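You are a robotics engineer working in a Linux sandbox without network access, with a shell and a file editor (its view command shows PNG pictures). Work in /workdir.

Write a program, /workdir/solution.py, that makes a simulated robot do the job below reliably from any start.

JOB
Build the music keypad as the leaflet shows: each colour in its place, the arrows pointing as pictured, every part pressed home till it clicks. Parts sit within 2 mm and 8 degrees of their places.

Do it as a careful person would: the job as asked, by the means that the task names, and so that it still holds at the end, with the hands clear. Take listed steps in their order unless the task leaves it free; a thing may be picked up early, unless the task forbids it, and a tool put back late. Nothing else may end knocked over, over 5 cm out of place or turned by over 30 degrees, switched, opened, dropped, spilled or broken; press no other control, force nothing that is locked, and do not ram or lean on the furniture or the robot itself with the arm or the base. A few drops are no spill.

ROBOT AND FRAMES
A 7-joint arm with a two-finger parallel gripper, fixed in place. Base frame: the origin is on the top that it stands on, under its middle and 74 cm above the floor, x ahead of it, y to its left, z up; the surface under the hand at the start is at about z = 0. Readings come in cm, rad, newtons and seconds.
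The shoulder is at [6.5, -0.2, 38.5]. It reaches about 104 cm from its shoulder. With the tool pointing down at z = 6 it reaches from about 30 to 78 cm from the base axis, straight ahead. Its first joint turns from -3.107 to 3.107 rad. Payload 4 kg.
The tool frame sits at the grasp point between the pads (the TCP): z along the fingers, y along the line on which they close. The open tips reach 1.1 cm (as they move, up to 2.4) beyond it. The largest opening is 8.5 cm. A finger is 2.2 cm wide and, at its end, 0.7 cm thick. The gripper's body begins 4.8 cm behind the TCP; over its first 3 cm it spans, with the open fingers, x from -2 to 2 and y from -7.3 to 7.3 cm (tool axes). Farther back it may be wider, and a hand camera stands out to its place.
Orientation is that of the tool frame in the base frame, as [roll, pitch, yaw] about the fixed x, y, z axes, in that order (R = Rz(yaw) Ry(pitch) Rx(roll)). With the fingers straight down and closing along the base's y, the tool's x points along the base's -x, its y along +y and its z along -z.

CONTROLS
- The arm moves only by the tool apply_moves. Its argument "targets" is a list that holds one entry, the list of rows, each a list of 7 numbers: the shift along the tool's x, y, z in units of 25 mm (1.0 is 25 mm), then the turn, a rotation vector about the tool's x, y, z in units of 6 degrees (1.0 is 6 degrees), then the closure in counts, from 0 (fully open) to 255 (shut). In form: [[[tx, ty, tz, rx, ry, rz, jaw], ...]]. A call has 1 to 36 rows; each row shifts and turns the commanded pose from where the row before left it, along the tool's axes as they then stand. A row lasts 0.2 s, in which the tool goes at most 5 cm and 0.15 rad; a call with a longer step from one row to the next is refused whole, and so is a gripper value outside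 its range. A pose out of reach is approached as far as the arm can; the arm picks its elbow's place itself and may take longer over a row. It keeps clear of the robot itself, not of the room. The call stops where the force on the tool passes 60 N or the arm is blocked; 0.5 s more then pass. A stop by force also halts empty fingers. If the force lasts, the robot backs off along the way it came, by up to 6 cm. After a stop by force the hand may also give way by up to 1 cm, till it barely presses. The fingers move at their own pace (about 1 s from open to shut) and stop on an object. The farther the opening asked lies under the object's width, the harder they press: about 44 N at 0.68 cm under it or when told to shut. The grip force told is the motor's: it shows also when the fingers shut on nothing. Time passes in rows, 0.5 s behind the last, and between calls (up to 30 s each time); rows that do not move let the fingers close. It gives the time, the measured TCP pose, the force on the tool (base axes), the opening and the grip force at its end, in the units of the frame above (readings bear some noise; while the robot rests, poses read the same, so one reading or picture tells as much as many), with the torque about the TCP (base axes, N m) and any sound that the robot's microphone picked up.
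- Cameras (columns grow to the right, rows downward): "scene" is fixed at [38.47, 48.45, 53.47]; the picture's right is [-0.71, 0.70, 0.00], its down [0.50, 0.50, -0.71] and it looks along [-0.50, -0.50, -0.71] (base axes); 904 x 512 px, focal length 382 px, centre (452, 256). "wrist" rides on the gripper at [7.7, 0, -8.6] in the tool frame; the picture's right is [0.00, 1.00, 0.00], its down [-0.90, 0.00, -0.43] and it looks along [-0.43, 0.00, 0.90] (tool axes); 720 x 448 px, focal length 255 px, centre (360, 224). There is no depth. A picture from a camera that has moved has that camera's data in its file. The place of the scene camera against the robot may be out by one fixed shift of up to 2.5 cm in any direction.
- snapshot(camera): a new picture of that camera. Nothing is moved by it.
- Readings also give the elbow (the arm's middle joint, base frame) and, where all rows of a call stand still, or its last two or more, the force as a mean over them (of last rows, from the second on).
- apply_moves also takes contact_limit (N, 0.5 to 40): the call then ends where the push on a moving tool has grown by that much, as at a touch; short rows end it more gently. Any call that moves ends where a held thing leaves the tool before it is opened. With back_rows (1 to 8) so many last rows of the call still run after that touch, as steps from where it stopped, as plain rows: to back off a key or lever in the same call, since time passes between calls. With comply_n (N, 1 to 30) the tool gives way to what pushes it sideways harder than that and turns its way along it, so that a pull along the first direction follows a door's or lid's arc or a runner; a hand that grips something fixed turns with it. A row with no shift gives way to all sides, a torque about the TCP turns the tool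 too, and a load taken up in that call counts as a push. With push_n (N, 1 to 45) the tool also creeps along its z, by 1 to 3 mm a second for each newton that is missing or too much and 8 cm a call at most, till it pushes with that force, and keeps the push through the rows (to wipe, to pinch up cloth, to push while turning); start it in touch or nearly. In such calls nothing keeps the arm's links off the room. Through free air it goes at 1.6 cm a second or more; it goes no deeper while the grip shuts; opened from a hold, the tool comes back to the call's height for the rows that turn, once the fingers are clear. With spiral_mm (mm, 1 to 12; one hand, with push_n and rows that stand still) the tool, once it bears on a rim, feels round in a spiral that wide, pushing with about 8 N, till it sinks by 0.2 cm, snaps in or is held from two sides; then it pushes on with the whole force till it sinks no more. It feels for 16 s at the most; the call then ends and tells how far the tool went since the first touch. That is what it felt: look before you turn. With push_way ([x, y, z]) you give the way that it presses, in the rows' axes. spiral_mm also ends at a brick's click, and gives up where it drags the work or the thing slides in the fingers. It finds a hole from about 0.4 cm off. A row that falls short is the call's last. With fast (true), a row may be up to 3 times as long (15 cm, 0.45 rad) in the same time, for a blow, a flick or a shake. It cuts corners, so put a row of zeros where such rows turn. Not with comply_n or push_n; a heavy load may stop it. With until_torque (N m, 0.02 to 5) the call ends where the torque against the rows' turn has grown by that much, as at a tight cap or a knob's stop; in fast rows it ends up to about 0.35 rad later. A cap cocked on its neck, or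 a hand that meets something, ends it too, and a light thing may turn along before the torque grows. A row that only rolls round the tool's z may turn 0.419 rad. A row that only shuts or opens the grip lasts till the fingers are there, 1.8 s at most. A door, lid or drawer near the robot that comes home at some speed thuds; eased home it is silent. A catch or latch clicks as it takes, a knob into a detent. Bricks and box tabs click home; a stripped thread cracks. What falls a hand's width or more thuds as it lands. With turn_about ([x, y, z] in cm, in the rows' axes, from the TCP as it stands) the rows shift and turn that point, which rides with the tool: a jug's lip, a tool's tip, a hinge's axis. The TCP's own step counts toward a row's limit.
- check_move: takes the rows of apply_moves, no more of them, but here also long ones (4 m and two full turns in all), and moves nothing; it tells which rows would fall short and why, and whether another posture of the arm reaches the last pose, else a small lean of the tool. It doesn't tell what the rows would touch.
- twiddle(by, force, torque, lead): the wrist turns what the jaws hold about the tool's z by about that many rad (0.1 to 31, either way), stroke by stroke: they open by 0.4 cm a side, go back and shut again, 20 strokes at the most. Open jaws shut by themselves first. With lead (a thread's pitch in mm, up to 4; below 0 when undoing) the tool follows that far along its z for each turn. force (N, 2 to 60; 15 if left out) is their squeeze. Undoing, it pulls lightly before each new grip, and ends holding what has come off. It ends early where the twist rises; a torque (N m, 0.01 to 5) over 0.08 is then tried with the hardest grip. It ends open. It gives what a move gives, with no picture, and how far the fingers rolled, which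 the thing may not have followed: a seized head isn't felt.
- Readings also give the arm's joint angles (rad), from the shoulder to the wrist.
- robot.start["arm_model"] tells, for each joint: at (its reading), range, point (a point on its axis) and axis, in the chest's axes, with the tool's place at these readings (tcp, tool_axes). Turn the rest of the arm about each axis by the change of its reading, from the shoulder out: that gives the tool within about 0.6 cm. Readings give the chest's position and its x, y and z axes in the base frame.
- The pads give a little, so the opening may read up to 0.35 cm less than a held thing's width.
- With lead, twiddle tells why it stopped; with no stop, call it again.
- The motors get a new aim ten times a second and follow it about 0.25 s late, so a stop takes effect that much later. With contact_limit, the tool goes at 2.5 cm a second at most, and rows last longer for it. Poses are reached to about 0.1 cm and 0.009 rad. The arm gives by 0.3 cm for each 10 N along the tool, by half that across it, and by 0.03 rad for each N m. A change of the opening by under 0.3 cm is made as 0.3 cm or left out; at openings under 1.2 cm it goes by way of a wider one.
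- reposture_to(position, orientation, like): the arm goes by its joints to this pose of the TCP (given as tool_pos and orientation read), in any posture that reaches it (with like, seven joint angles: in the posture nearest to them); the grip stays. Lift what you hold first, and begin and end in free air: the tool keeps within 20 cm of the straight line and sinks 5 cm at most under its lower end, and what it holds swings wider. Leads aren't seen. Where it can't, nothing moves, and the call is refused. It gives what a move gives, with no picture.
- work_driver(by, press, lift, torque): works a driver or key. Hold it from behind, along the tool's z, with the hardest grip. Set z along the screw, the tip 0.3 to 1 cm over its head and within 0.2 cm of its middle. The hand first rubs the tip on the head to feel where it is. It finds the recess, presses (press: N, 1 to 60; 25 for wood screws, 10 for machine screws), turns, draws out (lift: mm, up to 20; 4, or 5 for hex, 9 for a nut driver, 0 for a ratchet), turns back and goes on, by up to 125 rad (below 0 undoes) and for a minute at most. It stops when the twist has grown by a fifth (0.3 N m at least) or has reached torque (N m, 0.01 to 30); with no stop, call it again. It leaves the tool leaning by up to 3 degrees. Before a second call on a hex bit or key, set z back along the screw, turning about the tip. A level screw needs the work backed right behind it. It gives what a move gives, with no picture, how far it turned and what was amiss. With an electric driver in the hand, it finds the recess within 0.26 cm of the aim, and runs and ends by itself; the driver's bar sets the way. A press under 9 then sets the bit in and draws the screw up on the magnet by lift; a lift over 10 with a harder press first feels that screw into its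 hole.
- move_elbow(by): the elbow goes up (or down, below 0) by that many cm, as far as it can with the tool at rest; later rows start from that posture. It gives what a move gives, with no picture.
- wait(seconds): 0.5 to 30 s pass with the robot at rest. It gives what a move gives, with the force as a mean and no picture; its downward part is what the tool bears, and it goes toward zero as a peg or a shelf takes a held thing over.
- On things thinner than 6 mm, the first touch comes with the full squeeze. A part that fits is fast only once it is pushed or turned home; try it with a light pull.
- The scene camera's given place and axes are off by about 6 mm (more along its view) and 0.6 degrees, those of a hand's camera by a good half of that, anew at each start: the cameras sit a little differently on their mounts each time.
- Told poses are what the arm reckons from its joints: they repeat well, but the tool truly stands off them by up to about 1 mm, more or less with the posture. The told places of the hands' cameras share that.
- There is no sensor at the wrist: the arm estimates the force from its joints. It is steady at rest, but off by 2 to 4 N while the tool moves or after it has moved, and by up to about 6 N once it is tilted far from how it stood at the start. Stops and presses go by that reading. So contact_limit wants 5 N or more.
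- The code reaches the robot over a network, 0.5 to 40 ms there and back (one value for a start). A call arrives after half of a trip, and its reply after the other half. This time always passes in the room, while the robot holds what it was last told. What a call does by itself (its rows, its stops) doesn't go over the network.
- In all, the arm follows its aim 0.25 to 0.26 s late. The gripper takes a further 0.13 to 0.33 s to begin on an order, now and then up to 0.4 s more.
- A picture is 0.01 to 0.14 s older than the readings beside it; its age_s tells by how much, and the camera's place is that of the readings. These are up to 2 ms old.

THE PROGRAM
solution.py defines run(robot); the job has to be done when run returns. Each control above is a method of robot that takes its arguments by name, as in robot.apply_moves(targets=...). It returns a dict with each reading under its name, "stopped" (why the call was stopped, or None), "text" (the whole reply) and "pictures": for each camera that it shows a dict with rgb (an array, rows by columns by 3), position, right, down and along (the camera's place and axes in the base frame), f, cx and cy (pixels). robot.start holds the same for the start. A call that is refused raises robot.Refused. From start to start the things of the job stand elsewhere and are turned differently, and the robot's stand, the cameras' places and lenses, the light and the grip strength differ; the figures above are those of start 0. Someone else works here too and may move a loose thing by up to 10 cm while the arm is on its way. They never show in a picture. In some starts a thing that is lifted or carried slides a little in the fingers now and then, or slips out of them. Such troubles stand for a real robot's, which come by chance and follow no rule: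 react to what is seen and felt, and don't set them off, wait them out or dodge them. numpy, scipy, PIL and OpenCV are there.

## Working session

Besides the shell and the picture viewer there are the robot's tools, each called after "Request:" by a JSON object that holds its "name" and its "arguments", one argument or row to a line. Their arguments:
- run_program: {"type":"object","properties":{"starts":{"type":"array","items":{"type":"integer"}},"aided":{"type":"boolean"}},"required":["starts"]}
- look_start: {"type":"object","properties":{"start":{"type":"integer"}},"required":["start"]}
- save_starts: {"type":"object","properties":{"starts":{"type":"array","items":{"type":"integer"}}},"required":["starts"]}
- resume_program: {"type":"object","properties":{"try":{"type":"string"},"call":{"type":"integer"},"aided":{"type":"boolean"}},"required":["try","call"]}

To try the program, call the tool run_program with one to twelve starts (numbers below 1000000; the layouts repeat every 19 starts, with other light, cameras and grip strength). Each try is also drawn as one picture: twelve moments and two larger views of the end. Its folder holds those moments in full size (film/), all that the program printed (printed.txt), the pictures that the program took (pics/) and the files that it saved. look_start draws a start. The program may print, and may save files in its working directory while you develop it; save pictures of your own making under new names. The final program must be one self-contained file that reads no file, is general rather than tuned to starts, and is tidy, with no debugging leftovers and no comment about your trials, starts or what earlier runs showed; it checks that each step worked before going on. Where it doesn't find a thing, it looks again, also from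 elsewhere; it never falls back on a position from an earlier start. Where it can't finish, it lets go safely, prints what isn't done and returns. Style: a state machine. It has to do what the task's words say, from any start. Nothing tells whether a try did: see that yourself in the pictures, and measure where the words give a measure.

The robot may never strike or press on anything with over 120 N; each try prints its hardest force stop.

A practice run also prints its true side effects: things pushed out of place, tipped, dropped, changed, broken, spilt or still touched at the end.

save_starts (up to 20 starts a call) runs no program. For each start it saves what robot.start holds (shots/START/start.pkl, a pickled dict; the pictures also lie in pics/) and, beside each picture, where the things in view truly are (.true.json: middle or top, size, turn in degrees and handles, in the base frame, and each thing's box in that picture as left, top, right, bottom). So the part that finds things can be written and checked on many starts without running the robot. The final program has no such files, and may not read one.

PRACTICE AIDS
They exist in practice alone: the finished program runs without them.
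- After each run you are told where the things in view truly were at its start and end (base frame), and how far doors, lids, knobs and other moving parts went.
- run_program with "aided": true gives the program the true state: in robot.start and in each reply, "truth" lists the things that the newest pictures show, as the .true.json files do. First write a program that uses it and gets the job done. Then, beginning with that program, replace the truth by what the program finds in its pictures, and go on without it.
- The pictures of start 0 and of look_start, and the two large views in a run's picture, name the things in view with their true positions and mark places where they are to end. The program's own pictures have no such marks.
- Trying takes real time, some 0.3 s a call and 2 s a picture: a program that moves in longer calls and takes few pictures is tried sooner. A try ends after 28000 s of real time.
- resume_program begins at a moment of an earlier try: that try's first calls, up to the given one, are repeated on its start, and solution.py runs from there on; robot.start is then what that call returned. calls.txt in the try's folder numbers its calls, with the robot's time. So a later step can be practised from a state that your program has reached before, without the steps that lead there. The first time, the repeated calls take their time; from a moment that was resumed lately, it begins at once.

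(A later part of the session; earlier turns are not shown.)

```bash
cd /workdir && ls && cat mk.sh && wc -l src/*.py && cat src/a_frames.py src/b_room.py src/c_view.py
```

```text
__pycache__
cal7.npy
cal7b.npy
col.py
data.py
e1.py
e2.py
e3.py
g1.py
g2.py
g3.py
g4.py
geo.py
icons.pkl
lay.py
lib0.py
lst.py
m1.py
m2.py
mk.sh
mont.py
mounts.pkl
o1.txt
o2.txt
pics
runs
shots
solution.py
src
start0
t1.py
t2.py
t3.py
t4.py
t5.py
t6.py
v
viz.py
#!/bin/bash
cd /workdir; cat src/[a-z]_*.py "$@" > solution.py; python3 -m py_compile solution.py && (python3 -m pyflakes solution.py 2>/dev/null | head)
   79 src/a_frames.py
  233 src/b_room.py
  114 src/c_view.py
  121 src/d_find.py
   56 src/dev_collect.py
   68 src/dev_run.py
   37 src/dev_t.py
  246 src/e_shape.py
  157 src/f_parts.py
  152 src/g_plan.py
  511 src/h_job.py
 1774 total
"""Builds the music keypad: four switches, four caps and the knob, in the leaflet's order.

The program is a state machine (class Job).  It surveys the table with the wrist camera,
calibrates that camera on the case, and then finds, grips, fits, presses and checks one part
after the other.  Lengths are in cm, angles in rad, and poses are 4 x 4 matrices.
"""
import itertools
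from dataclasses import dataclass, field

import cv2
import numpy as np
from scipy import ndimage
from scipy.optimize import least_squares
from scipy.spatial.transform import Rotation


class Trouble(Exception):
    """A step did not work."""


# ------------------------------------------------------------------------------------ frames

UP = np.array([0.0, 0.0, 1.0])
CIRCLE = np.array([(np.cos(angle), np.sin(angle)) for angle in np.arange(20) * np.pi / 10])
SQUARE = np.array([(1.0, -1), (1, 1), (-1, 1), (-1, -1)])


def shift(x=0.0, y=0.0, z=0.0):
    pose = np.eye(4)
    pose[:3, 3] = x, y, z
    return pose


def turn(x=0.0, y=0.0, z=0.0):
    """The turn by a rotation vector."""
    pose = np.eye(4)
    pose[:3, :3] = cv2.Rodrigues(np.array([x, y, z], float))[0]
    return pose


def inverse(pose):
    return np.linalg.inv(pose)


def apply(pose, points):
    return np.asarray(points, float) @ pose[:3, :3].T + pose[:3, 3]


def place(pose):
    return pose[:3, 3]


def rotvec(pose):
    return Rotation.from_matrix(pose[:3, :3]).as_rotvec()


def heading(pose):
    return np.arctan2(pose[1, 0], pose[0, 0])


def norm(vectors):
    return np.linalg.norm(vectors, axis=-1)


def wrap(angle):
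    return (angle + np.pi) % (2 * np.pi) - np.pi


def apart(one, other):
    """The distance and the angle between two poses."""
    return norm(place(one) - place(other)), norm(rotvec(inverse(one) @ other))


def line(start, goal, step):
    """Poses on the straight way from start (left out) to goal, one for each row of a move."""
    way, spin = place(goal) - place(start), rotvec(inverse(start) @ goal)
    count = int(max(1, np.ceil(norm(way) / step), np.ceil(norm(spin) / ROW_TURN)))
    return [shift(*way * t) @ start @ turn(*spin * t) for t in np.arange(1, count + 1) / count]


# ---------------------------------------------------------------------- the arm and the room

DOWN = turn(x=np.pi)
BASE_AXIS = np.array([6.0, 0.0])
SHOULDER = np.array([0.5, 38.5])        # out from the base axis, height
UPPER_ARM, FOREARM, HAND_LENGTH = 42.1, 31.4, 31.0
SPAN = (25.3, 72.9)                     # usable distances from the shoulder to the wrist
MAX_ROLL = 2.6                          # usable roll of the hand against the arm's plane
MAX_BEARING = 2.2
ROW_TURN = 0.14
TRAVEL_HEIGHT = 7.5
JAW_WIDTHS = (0.0, 0.44, 1.13, 1.84, 2.53, 3.24, 4.53, 6.51, 8.51)
JAW_COUNTS = (255, 240, 220, 200, 180, 160, 120, 60, 0)
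PAD_HALF = 1.1
TOLD_MOUNT = shift(7.646, -0.145, -8.511) @ turn(y=-0.4437) @ turn(z=np.pi / 2)


def tip_reach(width):
    """How far the finger tips stand beyond the TCP."""
    return np.interp(width, (0.0, 2.0, 3.0, 5.0, 8.5), (2.42, 2.42, 2.34, 2.1, 1.07))


def hand_balls(width):
    """Balls (x, y, z, radius) that fill the hand; the first 30 are the finger pads."""
    tip, half = tip_reach(width), width / 2
    balls = [(x, side * (half + 0.35), tip - back, 0.35)
             for back in (0.35, 1.0, 1.8, 2.6, 3.4) for side in (-1, 1) for x in (-0.75, 0, 0.75)]
    joint, knuckle = (half + 2.55, tip - 5.1), (5.4 + 0.16 * width, -6.5 - 0.26 * width)
    links = [(half + 0.9, tip - 4.0), *np.linspace(joint, knuckle, 4), (4.0, -8.6)]
    balls += [(x, side * y, z, 0.75) for y, z in links for side in (-1, 1) for x in (-0.9, 0.9)]
    balls += [(0, 0, z, 4.3) for z in (-10.5, -13)]
    balls += [(0, 0, z, 4.8) for z in range(-16, -32, -3)]
    balls += [(x, y, z, 0.9) for x in (7.0, 9.6) for y in (-1, 1) for z in (-8.8, -11.3)]
    balls += [(6.3, y, -15.5, 2.0) for y in (-3, 0, 3)]
    balls += [(-5.0, y, z, 1.3) for y in (-1.1, 1.1) for z in (-9.4, -12)]
    return np.array(balls)


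def bearing(point):
    return np.arctan2(point[1] - BASE_AXIS[1], point[0] - BASE_AXIS[0])


def to_polar(pose):
    """A tool pose as: bearing and radius of the wrist, height of the TCP, roll, lean (two)."""
    wrist = place(pose) - HAND_LENGTH * pose[:3, 2]
    local = turn(z=-bearing(wrist)) @ pose
    axis = np.cross((0, 0, -1), local[:3, 2])
    slant = axis / np.sinc(np.arctan2(norm(axis), -local[2, 2]) / np.pi)
    return np.array([bearing(wrist), norm(wrist[:2] - BASE_AXIS), pose[2, 3],
                     heading(turn(*-slant) @ local), *slant[:2]])


def from_polar(polar):
    toward, radius, height, roll, lean_x, lean_y = polar
    pose = turn(z=toward) @ turn(lean_x, lean_y) @ turn(z=roll) @ DOWN
    wrist = BASE_AXIS + radius * np.array([np.cos(toward), np.sin(toward)])
    return shift(*(wrist + HAND_LENGTH * pose[:2, 2]), height) @ pose


def wrist_span(poses):
    wrist = poses[..., :3, 3] - HAND_LENGTH * poses[..., :3, 2]
    return np.hypot(norm(wrist[..., :2] - BASE_AXIS) - SHOULDER[0], wrist[..., 2] - SHOULDER[1])


def strain(pose):
    """How awkward a tool pose is for the arm; infinite where it is out of reach."""
    span, (toward, roll) = wrist_span(pose), abs(to_polar(pose)[[0, 3]])
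    if not SPAN[0] <= span <= SPAN[1] or roll > MAX_ROLL or toward > MAX_BEARING:
        return np.inf
    return 0.1 * roll + 3 * max(0, roll - 2.1) + 0.3 * max(0, 28 - span, span - 70)


@dataclass
class Block:
    """An obstacle: a box, grown by a radius."""
    pose: np.ndarray
    half: tuple
    radius: float

    def distance(self, points):
        out = abs((points - place(self.pose)) @ self.pose[:3, :3]) - self.half
        return norm(np.maximum(out, 0)) + np.minimum(out.max(-1), 0) - self.radius


TABLE = Block(shift(z=-50), (300, 300, 50), 0.05)
STAND = [Block(shift(1, 4.5, 8), (11, 16.5, 2), 0.6),       # plate
         Block(shift(z=3), (7, 7, 1), 3.0),                 # pedestal
         Block(shift(-5.5, 17, 70), (0, 0, 60), 4.0),       # pole
         Block(shift(6, 0, 26), (0, 0, 16), 5.5)]           # the arm's column


def clearance(blocks, poses, balls):
    """The least gap between the blocks and the hand's balls, over one or more tool poses."""
    poses = np.reshape(poses, (-1, 4, 4))
    centres = balls[:, :3] @ poses[:, :3, :3].transpose(0, 2, 1) + poses[:, None, :3, 3]
    return min((block.distance(centres) - balls[:, 3]).min() for block in blocks)


def backed_off(pose):
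    """The pose drawn back along the fingers to the height at which the hand may travel."""
    return pose @ shift(z=-max(0, TRAVEL_HEIGHT - pose[2, 3]) / max(0.5, -pose[2, 2]))


def sweep(corners, step):
    """Tool poses on the way through some polar poses."""
    poses = []
    for one, other in zip(corners, corners[1:]):
        way = other - one
        lean = norm(way[4:])
        length = norm([way[0] * (max(one[1], other[1]) + 10), way[1], way[2]]) + HAND_LENGTH * lean
        count = int(np.ceil(max(length / step, (abs(way[0] + way[3]) + lean) / ROW_TURN) - 1e-6))
        poses += [from_polar(one + way * (k + 1) / count) for k in range(count)]
    return poses


def detours(start, goal):
    """Ways from one polar pose to another, the plainest first."""
    def varied(polar, height, radius=None):
        return np.r_[polar[0], radius or polar[1], max(polar[2], height), polar[3:]]

    yield [start, goal]
    for height in (12, 18, 26, 34, 42):
        yield [start, varied(start, height), varied(goal, height), goal]
        for radius in (45, 36, 58) + (29,) * (height < 20):
            first, last = varied(start, height, radius), varied(goal, height, radius)
            yield [start, first, last, goal]
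            yield [start, varied(start, height), first, last, varied(goal, height), goal]


class Arm:
    """The robot's controls, with the commanded pose and the last readings."""

    def __init__(self, robot):
        self.robot = robot
        self.jaw = 0.0
        self.heard = ''
        self.read(robot.start)
        self.reset_aim()

    def read(self, reply):
        self.reply = reply
        self.pose = shift(*reply['tool_pos'])
        self.pose[:3, :3] = Rotation.from_euler('xyz', reply['orientation']).as_matrix()
        self.width = reply['grip_width']
        self.force = np.array(reply['contact_force'])
        self.heard += ' '.join(text for text in reply['text'].splitlines() if 'heard' in text)

    def rows(self, start, poses):
        steps = [inverse(one) @ other for one, other in zip([start, *poses], poses)]
        return [[*(place(step) / 2.5).tolist(), *(rotvec(step) / np.radians(6)).tolist(), self.jaw]
                for step in steps]

    def follow(self, poses, pressing=False, **options):
        """Moves through the poses.  Tells whether the move ran to its end."""
        for first in range(0, len(poses), 36):
            batch = poses[first:first + 36]
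            self.read(self.robot.apply_moves(targets=[self.rows(self.aim, batch)], **options))
            if self.reply['stopped'] or 'out of reach' in self.reply['text']:
                self.reset_aim()
                return False
            moved = apart(self.aim, batch[-1])[0] > 0.2
            self.aim = batch[-1]
            if moved and not pressing:
                self.correct_aim()
        return True

    def reset_aim(self):
        self.aim, self.samples = self.pose, 1

    def correct_aim(self):
        """Averages out the scatter of single moves in what is known of the commanded pose."""
        self.samples = min(self.samples + 1, 5)
        error = inverse(self.aim) @ self.pose
        self.aim = self.aim @ shift(*place(error) / self.samples) @ turn(*rotvec(error) / self.samples)

    def straight(self, goal, step=2.0, **options):
        return self.follow(line(self.aim, goal, step), **options)

    def set_jaws(self, width):
        """The opening for the next rows."""
        self.jaw = float(np.interp(width, JAW_WIDTHS, JAW_COUNTS))

    def move_jaws(self, width):
        self.set_jaws(width)
        self.follow([self.aim] * 3)

    def route(self, goal, blocks, step):
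        """Poses on a free way to the goal, or None."""
        balls = hand_balls(max(self.width, np.interp(-self.jaw, np.negative(JAW_COUNTS), JAW_WIDTHS)))
        first, last = backed_off(self.aim), backed_off(goal)
        start, end = to_polar(first), to_polar(last)
        wrist_joint = self.reply['joint angles'][6]
        if abs(start[3]) > 2.4 and abs(wrist_joint) > 1.5:
            start[3] = wrist_joint + wrap(start[3] - wrist_joint)
        least = min(0, clearance(blocks, [first, last], balls) - 0.05)
        ends = wrist_span(np.array([first, last]))
        low, high = min(SPAN[0], *ends) - 0.3, max(SPAN[1], *ends) + 0.2
        for corners in detours(start, end):
            poses = np.array([first, *sweep(corners, 2.0)])
            spans = wrist_span(poses)
            if low < spans.min() and spans.max() < high and clearance(blocks, poses, balls) >= least:
                lift = line(self.aim, first, 2.0) if first[2, 3] > self.aim[2, 3] else []
                sink = line(last, goal, 2.0) if last[2, 3] > goal[2, 3] else []
                return lift + sweep(corners, step) + sink
        return None

    def travel(self, goal, blocks, step=4.0):
        poses = self.route(goal, blocks, step)
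        if poses is None:
            raise Trouble('no free way')
        if not self.follow(poses + [goal]) or apart(self.pose, goal)[0] > 0.5:
            self.reset_aim()
            raise Trouble('the arm did not get there')
        self.raise_elbow()

    def unfold(self, polar):
        """Goes to a high pose by the joints, into the plain posture with the elbow up."""
        goal = from_polar(polar)
        self.read(self.robot.reposture_to(
            position=place(goal).tolist(),
            orientation=Rotation.from_matrix(goal[:3, :3]).as_euler('xyz').tolist(),
            like=[float(polar[0]), 0.2, 0.0, 1.8, 0.0, 1.1, float(polar[3])]))
        self.reset_aim()

    def raise_elbow(self):
        """Brings an elbow that has swung out back over the arm."""
        polar = to_polar(self.pose)
        elbow = np.array(self.reply['elbow'][:2]) - BASE_AXIS
        aside = abs(elbow @ (-np.sin(polar[0]), np.cos(polar[0])))
        if aside > 12 and abs(polar[3]) < 2.2 and self.pose[2, 3] > TRAVEL_HEIGHT - 0.5:
            self.read(self.robot.move_elbow(by=30))



# ---------------------------------------------------------------------------------- pictures

WOOD = np.array([143.0, 113.0, 77.0])   # the table's colour in white light
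# Colours by how they differ from the wood: hue (degrees), its tolerance, the least strength.
HUES = {'red': (15, 23, 0.35), 'pink': (62, 24, 0.24), 'blue': (120, 22, 0.6),
        'teal': (159, 15, 0.4), 'green': (203, 29, 0.3), 'yellow': (-86, 22, 0.3),
        'orange': (-37, 27, 0.24), 'grey': (120, 32, 0.14)}


def chroma(rgb):
    logs = np.log(rgb + 8)
    return logs[..., (0, 2)] - logs[..., 1:2]


def ramp(values, middle, width):
    return np.clip(0.5 + (values - middle) / width, 0, 1).astype(np.float32)


def blur(image, sigma):
    return cv2.GaussianBlur(image, (0, 0), sigma)


class View:
    """A wrist picture with the camera's pose."""

    def __init__(self, picture, width):
        self.rgb = picture['rgb'].astype(np.float32)
        self.focal = picture['f']
        self.centre = np.array([picture['cx'], picture['cy']]) - 0.5
        self.told = shift(*picture['position'])
        axes = np.array([picture['right'], picture['down'], picture['along']]).T
        self.told[:3, :3] = Rotation.from_matrix(axes).as_matrix()
        self.tool = self.told @ inverse(TOLD_MOUNT)
        self.width = width
        self.set_mount(np.eye(4))

    def set_mount(self, mount):
        """Takes the correction from the camera's told pose to its true one."""
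        self.camera = self.told @ mount
        self.eye = place(self.camera)

    def project(self, points):
        local = (np.asarray(points) - self.eye) @ self.camera[:3, :3]
        return local[..., :2] / np.maximum(local[..., 2:], 1e-3) * self.focal + self.centre

    def ground(self, pixel, height):
        """The point at that height which a pixel shows."""
        ray = self.camera[:3, :3] @ np.r_[pixel - self.centre, self.focal]
        return self.eye + ray * (height - self.eye[2]) / min(ray[2], -1e-3)

    def scale(self, point):
        """Pixels for each cm at that point."""
        return self.focal / max((point - self.eye) @ self.camera[:3, 2], 1e-3)

    def sample(self, image, pixels):
        """The image's values at an array of pixels; zero outside it."""
        grid = np.clip(pixels, -1e4, 1e4).astype(np.float32).reshape(len(pixels), -1, 2)
        values = cv2.remap(image, grid, None, cv2.INTER_LINEAR)
        return values.reshape(pixels.shape[:-1] + image.shape[2:])

    def mask_hand(self, margin):
        """Marks where the picture is free of the hand, with a margin in pixels."""
        tip, half = tip_reach(self.width), self.width / 2
        pad = [(PAD_HALF, y, z) for y in (half, half + 0.75) for z in (tip, tip - 3.8)]
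        finger = [(1.4, half + 0.8, tip - 2.0), (1.4, half + 3.2, tip - 4.6), (1.4, 7.0, -7.0),
                  (2.0, half + 0.4, tip - 3.4), (2.0, 1.0, -7.0)]
        mask = np.ones(self.rgb.shape[:2], np.uint8)
        for corners, side in itertools.product((pad, finger), (-1, 1)):
            solid = np.vstack([np.multiply(corners, (x, side, 1)) for x in (-1, 1)])
            outline = np.clip(self.project(apply(self.tool, solid)), -3000, 3000)
            cv2.fillConvexPoly(mask, cv2.convexHull(outline.round().astype(np.int32)), 0)
        mask[int(0.87 * len(mask)):] = 0
        self.free = cv2.erode(mask, np.ones((2 * margin + 1,) * 2, np.uint8)).astype(np.float32)

    def sort_colours(self, wood):
        """Rates each pixel's likeness to each colour, against the table around it."""
        soft = blur(self.rgb, 0.7)
        woody = (norm(chroma(soft) - chroma(wood)) < 0.12) & (soft[..., 1] > 0.4 * wood[1])
        weighted = np.dstack([soft, np.ones_like(self.free)]) * (woody * self.free)[..., None]
        size = self.free.shape[::-1]
        sums = blur(cv2.resize(weighted, None, fx=0.125, fy=0.125, interpolation=cv2.INTER_AREA), 3)
        local = cv2.resize((sums[..., :3] + 0.02 * wood) / (sums[..., 3:] + 0.02), size)
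        even = (soft / local * WOOD).astype(np.float32)
        tint = chroma(even) - chroma(WOOD)
        strength, hue = norm(tint), np.degrees(np.arctan2(tint[..., 1], tint[..., 0]))
        self.light = np.log((even + 8) / (WOOD + 8)).mean(-1).astype(np.float32)
        self.colour = {
            name: ramp(strength, least, 0.5 * least) * ramp(-abs((hue - middle + 180) % 360 - 180), -spread, 8)
            for name, (middle, spread, least) in HUES.items()}
        self.colour['dark'] = ramp(-self.light, 0.45, 0.3) * ramp(tint[..., 1] - tint[..., 0], 0.1, 0.15)
        self.colour['grey'] *= ramp(-strength, -0.6, 0.15) * ramp(self.light, -0.55, 0.3)
        self.colour['wood'] = ramp(-strength, -0.14, 0.1)


def hidden(point, eye, blocks):
    """Whether one of the blocks stands between the eye and the point."""
    sight = np.linspace(point, eye, 60)
    return any((block.distance(sight) + block.radius).min() < 0.3 for block in blocks)


def table_colour(views):
    """The commonest wood-like colour in the views."""
    pixels = np.vstack([blur(view.rgb, 1.5)[view.free > 0][::7] for view in views])
    pixels = pixels[pixels[:, 1] > 0.8 * np.median(pixels[:, 1])]
    tints = chroma(pixels)
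    centre = chroma(WOOD)
    for reach in (0.2, 0.15, 0.1, 0.07, 0.05, 0.05):
        near = norm(tints - centre) < reach
        if not near.any():
            raise Trouble('the table is not in sight')
        centre = np.median(tints[near], axis=0)
    return np.median(pixels[near], axis=0)
```

```bash
cd /workdir && cat src/h_job.py
```

```text
# ------------------------------------------------------------------------- the state machine

SURVEY_HEIGHT, SURVEY_RADIUS = 35.0, 36.0   # above the leaflet and short of the wall
WORK_MIDDLE = (5, -29, 0)                   # in the leaflet's frame
TOUCH = 6.5                                 # newtons that count as a touch
FULL_PRESS = 50.0
MAX_TROUBLES = 10                           # for each part


class Job:
    """Each state is a method that returns the next state."""

    def __init__(self, robot):
        self.robot, self.arm = robot, Arm(robot)
        self.parts = leaflet_parts()
        self.room = [TABLE, *STAND]
        self.mount, self.calibrated = np.eye(4), False
        self.wood = self.leaflet = self.case = None
        self.overviews, self.spots, self.unreached = [], [], []
        self.part = self.plan = None
        self.views = []                 # the close views of the part
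        self.held = None                # the part's pose in the tool frame
        self.troubles = self.misses = 0

    def run(self):
        state = self.survey
        while state:
            try:
                state = state()
            except (Trouble, self.robot.Refused) as trouble:
                print(f'{state.__name__}: {trouble}')
                self.troubles += 1
                if state == self.give_up:
                    break
                state = self.recover if self.troubles <= MAX_TROUBLES else self.give_up
        missing = [part.name for part in self.parts if not part.home]
        print('Not fitted: ' + ', '.join(missing) if missing else 'The keypad is built.')

    # ---- what the states share

    def picture(self):
        view = View(self.robot.snapshot(camera='wrist')['pictures']['wrist'], self.arm.width)
        view.set_mount(self.mount)
        view.mask_hand(3 if self.calibrated else 12)
        return view

    def look(self):
        view = self.picture()
        view.sort_colours(self.wood)
        self.note_spots(view)
        return view

    def in_sight(self, view, point):
        return on_table(self.leaflet, point) and not hidden(point, view.eye, self.room[1:-1])

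    def note_spots(self, view):
        """Replaces what is known of the loose parts wherever the view shows the table."""
        def shown(point):
            around = view.project(point + 1.5 * np.c_[SQUARE, np.zeros(4)])
            return view.sample(view.free, around).min() > 0.9 and self.in_sight(view, point)

        wanted = {part.colour for part in self.parts if not part.home}
        fresh = [spot for colour in wanted for spot in find_spots(view, colour) if self.in_sight(view, spot.point)]
        if self.held is not None:
            in_hand = view.project(place(view.tool @ self.held))
            fresh = [spot for spot in fresh if norm(view.project(spot.point) - in_hand) > 30]
        for spot in fresh:
            spot.range = norm(spot.point - view.eye)
        for old in self.spots:
            again = [spot for spot in fresh if spot.colour == old.colour and norm(spot.point - old.point) < 2.5]
            if again and old.range < 0.6 * again[0].range:
                again[0].point, again[0].range = old.point, old.range
            if not again and old.colour in wanted and not (shown(old.point) and norm(old.point - view.eye) < 60):
                fresh.append(old)
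        self.spots = fresh

    def on_case(self, point, margin=0.0):
        return self.case is not None and (abs(apply(inverse(self.case), point)[:2]) < np.add(CASE_HALF, margin)).all()

    def seated(self, case=None):
        case = self.case if case is None else case
        return [(part.shape, part.seat(case)) for part in self.parts if part.home]

    def planner(self):
        things = [Block(shift(*spot.point), (0.55, 0.55, 0.3), 0.6) for spot in self.spots
                  if spot.score > 0.6 and not self.on_case(spot.point)
                  and (self.part is None or self.part.pose is None or norm(spot.point - place(self.part.pose)) > 1.9)]
        if self.case is not None:
            things.append(Block(self.case, (*CASE_HALF, CASE_TOP), 0.0))
            things.append(Block(self.case @ shift(SHAFT), (0.3, 0.3, SHAFT_TOP), 0.0))
            things += [Block(seat, (0.7, 0.7, shape.corners()[:, 2].max()), 0.1) for shape, seat in self.seated()]
        return Planner(self.room, things, self.unreached)

    def go(self, goal):
        try:
            self.arm.travel(goal, self.room)
        except Trouble:
            if self.held is None or self.holding():
                self.unreached.append(goal)
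            raise

    def look_at(self, point, ahead, distances, roll=None, unlike=None):
        wish = (to_polar(self.arm.aim)[3], 0.3) if roll is None else (roll, 3.0)
        width = self.arm.width if self.held is not None else 3.2
        if self.held is None:
            self.arm.set_jaws(width)
        self.go(self.planner().viewpoint(point, ahead, distances, width, *wish, unlike))
        return self.look()

    def look_around(self, near=None):
        """Views from high up, first around a point and then all over the table."""
        points = [apply(self.leaflet, (x, y, 0)) for y in (-22, -42) for x in (5, -20, 30)]
        points.sort(key=lambda point: norm(point - (place(self.arm.pose) if near is None else near)))
        for point in points if near is None else [np.r_[near[:2], 0], *points]:
            for roll in (1.7, -1.7) if to_polar(self.arm.aim)[3] > 0 else (-1.7, 1.7):
                try:
                    pose = self.planner().viewpoint(point, 3, (17 + 2 * (self.troubles % 4), 30), 3.2, roll, 3.0)
                except Trouble:
                    continue
                self.go(pose)
                yield self.look()

    def holding(self):
        return self.arm.jaw > 250 and self.arm.width > 0.7

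    def check_hold(self):
        if not self.holding():
            raise Trouble(f'the {self.part.name} slipped out')

    def lift(self):
        if self.arm.pose[2, 3] < TRAVEL_HEIGHT - 0.3:
            self.arm.straight(hovering(self.arm.aim))

    def let_go(self):
        """Takes the load off the tool, opens the jaws a little and draws them back."""
        arm = self.arm
        arm.follow([shift(z=0.02) @ arm.pose] * 2, pressing=True)
        arm.move_jaws(self.part.kind.width + 0.9)
        self.held = None
        if arm.width < self.part.kind.width + 0.4:
            arm.move_jaws(self.part.kind.width + JAW_PLAY)
        arm.straight(backed_off(arm.aim))

    def touch_down(self, goal, beyond):
        """Sinks slowly to the goal and a little beyond.  Tells whether something was met."""
        return not self.arm.straight(shift(z=-beyond) @ goal, 0.2, pressing=True, contact_limit=TOUCH)

    def bear_down(self, force):
        """Presses down in steps, till a click or till that force.  Tells whether it clicked."""
        arm = self.arm
        for _ in range(12):
            if self.clicked() or arm.force[2] > force - 4:
                break
            if not arm.follow([shift(z=-0.35) @ arm.aim] * 2, pressing=True):
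                break
        return self.clicked()

    def clicked(self):
        return 'snap' in self.arm.heard or 'click' in self.arm.heard

    def case_in(self, view):
        """The case's pose in a view, wherever it lies, or None."""
        guess = guess_case(view, lambda point: self.in_sight(view, point))
        trials = []
        for pose in () if guess is None else (guess, guess @ turn(z=np.pi)):
            try:
                pose, sure = fit_case(pose, view, self.seated(pose), (8, 5, 3), 0.3)
                pose, sure = fit_case(pose, view, self.seated(pose), (2, 1.5), 0.1 if self.calibrated else 0.3)
            except Trouble:
                continue
            trials.append((sure + sum(self.shows_home(view, part, pose) for part in self.parts if part.home), sure, pose))
        _, sure, pose = max(trials, key=lambda trial: trial[0], default=(0, 0, None))
        return pose if sure > 0.5 else None

    def track_case(self, view, nearer):
        """Measures the case anew.  Tells whether it is still about where it was."""
        try:
            pose, sure = fit_case(self.case, view, self.seated() + nearer)
        except Trouble:
            return False
        self.sure = sure
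        if sure > 0.5:
            self.case = pose
        return sure > 0.5

    def shows_home(self, view, part, case):
        """The share of a part's top that has its colour, with the part taken to be in its seat."""
        top = part.shape.solids[-2 if part.kind is SWITCH else -1][1] * (0.8, 0.8, 1)
        return view.sample(view.colour[part.colour], view.project(apply(part.seat(case), top))).mean()

    def in_seat(self, part, pose):
        error = inverse(part.seat(self.case)) @ pose
        twist = wrap(heading(error) * part.turns) / part.turns
        return norm(place(error)[:2]) < 0.2 and abs(error[2, 3]) < 0.35 and max(tilt(error), abs(twist)) < 0.15

    def free_spot(self):
        """A bare place on the table, in easy reach and near the hand."""
        choices = []
        for x, y in itertools.product(range(-28, 38, 2), range(-50, -17, 2)):
            point = apply(self.leaflet, (x, y, 0))
            gap = min([norm(spot.point - point) for spot in self.spots if spot.score > 0.5], default=99)
            if gap < 5 or self.on_case(point, 5) or min(block.distance(point + 8 * UP) for block in STAND) < 12:
                continue
            disc = point + level_grid(*[np.linspace(-5.5, 5.5, 45)] * 2, 0)
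            rough = []
            for view in self.overviews:
                pixels = view.project(disc)
                if view.sample(view.free, pixels).min() > 0.9 and not hidden(point, view.eye, STAND):
                    rough.append(np.ptp(view.sample(view.light, pixels)))
            choices.append((20 * max(0.25, np.median(rough) if rough else 0.6) + 0.5 * max(0, 8 - gap)
                            + 0.3 * abs(norm(point[:2] - BASE_AXIS) - 47)
                            + 0.08 * norm(point - place(self.case)), point))
        if not choices:
            raise Trouble('no free place on the table')
        return min(choices, key=lambda choice: choice[0])[1]

    # ---- the states

    def survey(self):
        """Looks over the table from high up, for the leaflet and the loose things."""
        arm = self.arm
        arm.set_jaws(0)
        start = to_polar(arm.pose)
        side = 1 if arm.reply['joint angles'][6] > 0 else -1
        arm.straight(shift(z=SURVEY_HEIGHT - arm.pose[2, 3]) @ arm.aim, 4)
        inward = (SURVEY_RADIUS - start[1]) * np.array([np.cos(start[0]), np.sin(start[0])])
        arm.straight(shift(*inward) @ arm.aim, 4)
        arm.unfold([start[0], SURVEY_RADIUS, SURVEY_HEIGHT, 1.9 * side, 0, 0])

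        def overview(toward, roll):
            arm.travel(from_polar([toward, SURVEY_RADIUS, SURVEY_HEIGHT, roll, 0, 0]), self.room)
            self.overviews.append(self.picture())
            if self.wood is not None:
                self.overviews[-1].sort_colours(self.wood)

        for roll in (1.9 * side, 0, -1.9 * side):
            overview(start[0], roll)
        self.wood = table_colour(self.overviews)
        for view in self.overviews:
            view.sort_colours(self.wood)
        votes, leaflet = find_leaflet(self.overviews)
        for fallback in (0.0, 1.0, -1.0):
            if votes > 28:
                break
            for _ in range(2):
                overview(np.clip(bearing(place(leaflet)), -1.6, 1.6) if votes > 6 else fallback, -1.6 * side)
                side = -side
            side = -side
            votes, leaflet = find_leaflet(self.overviews)
        if votes < 12:
            raise Trouble('the leaflet is not in sight')
        self.leaflet, self.votes = leaflet, votes
        self.room = [TABLE, *STAND, *leaflet_blocks(leaflet)]
        for offset in (-0.3, 0.3):
            overview(bearing(apply(leaflet, WORK_MIDDLE)) + offset * side, -1.6 * side * np.sign(-offset))
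        for view in self.overviews:
            self.note_spots(view)
        return self.find_case

    def find_case(self):
        """Finds the case from afar and measures it from near by."""
        known = self.overviews[::-1] if self.case is None else []
        for view in itertools.chain(known, self.look_around(None if self.case is None else place(self.case))):
            guess = guess_case(view, lambda point: self.in_sight(view, point))
            if guess is None:
                continue
            pose = self.case_in(self.look_at(apply(guess, CASE_TOP * UP), 4, (10, 14, 19)))
            if pose is not None:
                self.case = pose
                if not self.calibrated:
                    return self.calibrate
                return self.next_part if self.held is None else self.carry
            self.case = guess
        raise Trouble('the case is not in sight')

    def calibrate(self):
        """Finds the camera's true place on the hand, by looking at the case from all round."""
        side = 1 if to_polar(self.arm.aim)[3] > 0 else -1
        views, poses = [], []
        for roll, ahead, distance in ((2, 6, 7), (2, 1, 12), (0.7, 7, 8), (-0.7, 2, 7), (-2, 7, 13), (-2, 2, 7)):
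            middle = apply(self.case, CASE_TOP * UP)
            view = self.look_at(middle, ahead, (distance, distance + 4, distance + 9), side * roll)
            pose = self.case_in(view)
            if pose is not None:
                self.case = pose
                views.append(view)
                poses.append(pose)
        if len(views) < 4:
            raise Trouble('the case was lost from sight')
        mount, case, errors = calibrate(views, poses)
        self.errors = errors
        if max(errors) > 0.15:
            raise Trouble('the case moved while it was looked at')
        self.mount, self.case, self.calibrated = mount, case, True
        return self.next_part

    def next_part(self):
        part = next((part for part in self.parts if not part.home), None)
        if part is not self.part:
            self.part, self.troubles, self.unreached = part, 0, []
            self.moves = self.presses = 0
        return self.seek if part else self.inspect

    def seek(self):
        """Goes through the spots of the part's colour, and looks around if none of them is it."""
        part = self.part
        last = None if part.pose is None else place(part.pose)
        search = self.look_around(last)
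        while True:
            spots = [spot for spot in self.spots if spot.colour == part.colour
                     and all(norm(spot.point - point) > 1.5 for point in part.ruled_out)]
            spot = max(spots, key=lambda spot: spot.score - 0.3 * self.on_case(spot.point), default=None)
            if spot is not None and spot.score > (0.6 if self.troubles < 2 else 0):
                part.ruled_out.append(spot.point)
                if self.measure(spot.point):
                    part.ruled_out.pop()
                    return self.choose
                if last is None:
                    last, search = spot.point, self.look_around(spot.point)
            elif next(search, None) is None:
                part.ruled_out = []
                raise Trouble(f'the {part.name} is not in sight')

    def measure(self, point):
        """Looks at a spot from two sides.  Tells whether it is the part, and notes its pose."""
        part, views, pixels = self.part, [], []
        for ahead in (6.5, 0.5):
            view = self.look_at(point, ahead, (6.5, 10, 15), unlike=views[0].eye if views else None)
            near = [spot.point for spot in find_spots(view, part.colour) if norm(spot.point - point) < 3]
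            if not near:
                return False
            point = min(near, key=lambda other: norm(other - point))
            views.append(view)
            pixels.append(view.project(point))
        point = triangulate(views, pixels)
        pose, sure = estimate(part, views, point, self.seated())
        self.sure = sure
        rivals = [other for other in self.parts if other.colour == part.colour and other is not part]
        if sure < 0.5 or any(estimate(other, views, point)[1] > sure for other in rivals):
            return False
        part.pose, self.views = pose, views
        return True

    def choose(self):
        """Plans to fit the part at once or, where that cannot be done, to set it down better."""
        part, planner = self.part, self.planner()
        if self.in_seat(part, part.pose) and (part.clicked or self.presses < 2):
            part.home = part.clicked
            return self.next_part if part.home else self.press
        cost, self.plan = planner.fitting(part, part.pose, self.case)
        if self.plan is None or (cost > 4.5 and not self.moves):
            try:
                self.plan = planner.moving(part, part.pose, self.case, self.free_spot())
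            except Trouble:
                if self.plan is None:
                    raise
        return self.grasp

    def grasp(self):
        arm, part, plan = self.arm, self.part, self.plan
        arm.set_jaws(part.kind.width + JAW_PLAY)
        self.go(backed_off(plan.pick(part.pose)))
        view = self.look()
        pose = settle(part, part.pose, [*self.views, view], self.seated())
        self.sure = support(part.shape, pose, view, self.seated())[0]
        if self.sure < 0.45:
            raise Trouble(f'the {part.name} is no longer where it was')
        part.pose = pose
        pick = plan.pick(pose)
        arm.straight(pick @ shift(z=-2.2))
        if not arm.straight(pick, 0.5, contact_limit=TOUCH + 1) and apart(arm.pose, pick)[0] > 0.3:
            raise Trouble('the fingers met something')
        arm.move_jaws(0)
        if not 0.6 * part.kind.width < arm.width < part.kind.width + 0.2:
            arm.move_jaws(part.kind.width + JAW_PLAY)
            raise Trouble(f'the {part.name} was not gripped')
        view = self.picture()
        self.held = inverse(view.tool) @ pose @ plan.turned
        self.held[:3, :3], self.held[1, 3] = inverse(plan.grip)[:3, :3], 0
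        self.grip_width, self.grip_seen = arm.width, self.in_hand(view)
        self.spots = [spot for spot in self.spots if norm(spot.point - place(pose)) > 1.9]
        self.misses = self.presses = 0
        arm.heard = ''
        self.lift()
        self.check_hold()
        return self.carry if plan.release is None else self.set_down

    def in_hand(self, view):
        """The held part's pose in the tool frame, as the view shows it."""
        slack = (0.3, 0.1, 0.0, 0, 0, 0.0)
        pose = fit(self.part.shape, view.tool @ self.held, [view], slack, (3, 2, 1.5, 1.2), axes=view.tool[:3, :3])
        self.sure = support(self.part.shape, pose, view)[0]
        return inverse(view.tool) @ pose

    def carry(self):
        self.go(hovering(self.part.seat(self.case) @ inverse(self.held)))
        return self.insert

    def insert(self):
        arm, part = self.arm, self.part
        self.check_hold()
        view = self.look()
        if not self.track_case(view, [(part.shape, view.tool @ self.held)]):
            return self.find_case
        self.seen = self.in_hand(view)
        goal = part.seat(self.case) @ inverse(self.held)
        arm.straight(shift(z=part.kind.entry + 0.4) @ goal, 1.0)
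        self.touch_down(goal, 0.6)
        self.height = arm.pose[2, 3] - goal[2, 3]
        self.check_hold()
        self.bear_down(14 if part.kind is SWITCH else 24)
        self.height2 = arm.pose[2, 3] - goal[2, 3]
        if self.clicked() or arm.pose[2, 3] - goal[2, 3] < 0.3:
            part.pose = part.seat(self.case)
            self.let_go()
            return self.verify
        self.misses += 1
        arm.follow([shift(z=0.02) @ arm.pose], pressing=True)
        self.lift()
        if self.misses > 3:
            raise Trouble(f'the {part.name} does not go in')
        return self.insert

    def press(self):
        """Presses a part that is in its seat home with the shut fingers."""
        arm, part = self.arm, self.part
        top = part.seat(self.case) @ shift(z=2 * part.middle()[2] - part.kind.grip)
        planner = self.planner()
        goal = min((top @ grip for grip in fitting_grips(part.kind)),
                   key=lambda pose: planner.effort(pose, hovering(pose)) + 6 * lean(pose) + 0.3 * apart(pose, arm.aim)[1])
        arm.set_jaws(0)
        self.go(hovering(goal))
        arm.move_jaws(0)
        self.presses += 1
        arm.straight(shift(z=0.6) @ goal, 1.0)
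        self.touch_down(goal, 0.8)
        self.bear_down(FULL_PRESS)
        self.height2 = arm.pose[2, 3] - goal[2, 3]
        arm.follow([shift(z=0.02) @ arm.pose] * 2, pressing=True)
        self.lift()
        return self.verify

    def verify(self):
        """Checks in a picture that the part is in its seat, the right way round."""
        part = self.part
        part.clicked = self.clicked()
        self.arm.move_jaws(3.0)
        view = self.look()
        self.spots.append(Spot(part.colour, apply(part.pose, part.middle()), 1.0))
        if not self.track_case(view, [(part.shape, part.seat(self.case))]):
            return self.find_case
        pose = fit(part.shape, part.seat(self.case), [view], (0.2, 0.2, 0.08, 0, 0, 0.05), (3, 2, 1.5), self.seated())
        shares = [support(part.shape, pose, view, self.seated())[0], self.shows_home(view, part, self.case)]
        if part.shape.marks:
            shares.append(icon_match(part.shape, pose, [view]))
        self.share = np.round(shares, 2), place(inverse(part.seat(self.case)) @ pose)
        if min(shares) < 0.4 or not self.in_seat(part, pose):
            raise Trouble(f'the {part.name} is not seen in its seat')
        part.home = part.clicked
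        if not part.home and self.presses >= 2:
            raise Trouble(f'the {part.name} does not click')
        return self.next_part if part.home else self.press

    def set_down(self):
        arm, part, release = self.arm, self.part, self.plan.release
        self.go(hovering(release))
        self.check_hold()
        arm.straight(shift(z=1.2) @ release)
        self.touch_down(release, 0.8)
        part.pose = arm.pose @ self.held
        self.let_go()
        self.spots.append(Spot(part.colour, apply(part.pose, part.middle()), 1.0))
        self.moves += 1
        if self.moves > 5:
            raise Trouble(f'the {part.name} does not stay upright')
        return self.seek

    def recover(self):
        """Draws back after a step that did not work, and finds where to go on."""
        self.arm.reset_aim()
        if self.leaflet is None:
            return self.survey
        self.lift()
        if self.held is not None and self.holding():
            return self.put_aside
        if self.held is not None:
            self.part.pose, self.part.ruled_out, self.held = self.arm.pose @ self.held, [], None
            self.spots = [spot for spot in self.spots if spot.colour != self.part.colour]
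        return self.next_part if self.calibrated else self.find_case

    def put_aside(self):
        """Sets the held part down as it is, to take it anew."""
        lying = self.arm.pose @ self.held
        lying = turn(z=-heading(lying)) @ shift(*-place(lying)) @ lying
        choices = self.planner().placings(self.part, inverse(self.held), lying, self.free_spot())
        _, self.plan.release, _ = min(choices, key=lambda choice: choice[0])
        return self.set_down

    def inspect(self):
        self.look_at(apply(self.case, CASE_TOP * UP), 4, (10, 14, 19))
        return None

    def give_up(self):
        self.lift()
        return None


def run(robot):
    Job(robot).run()
```

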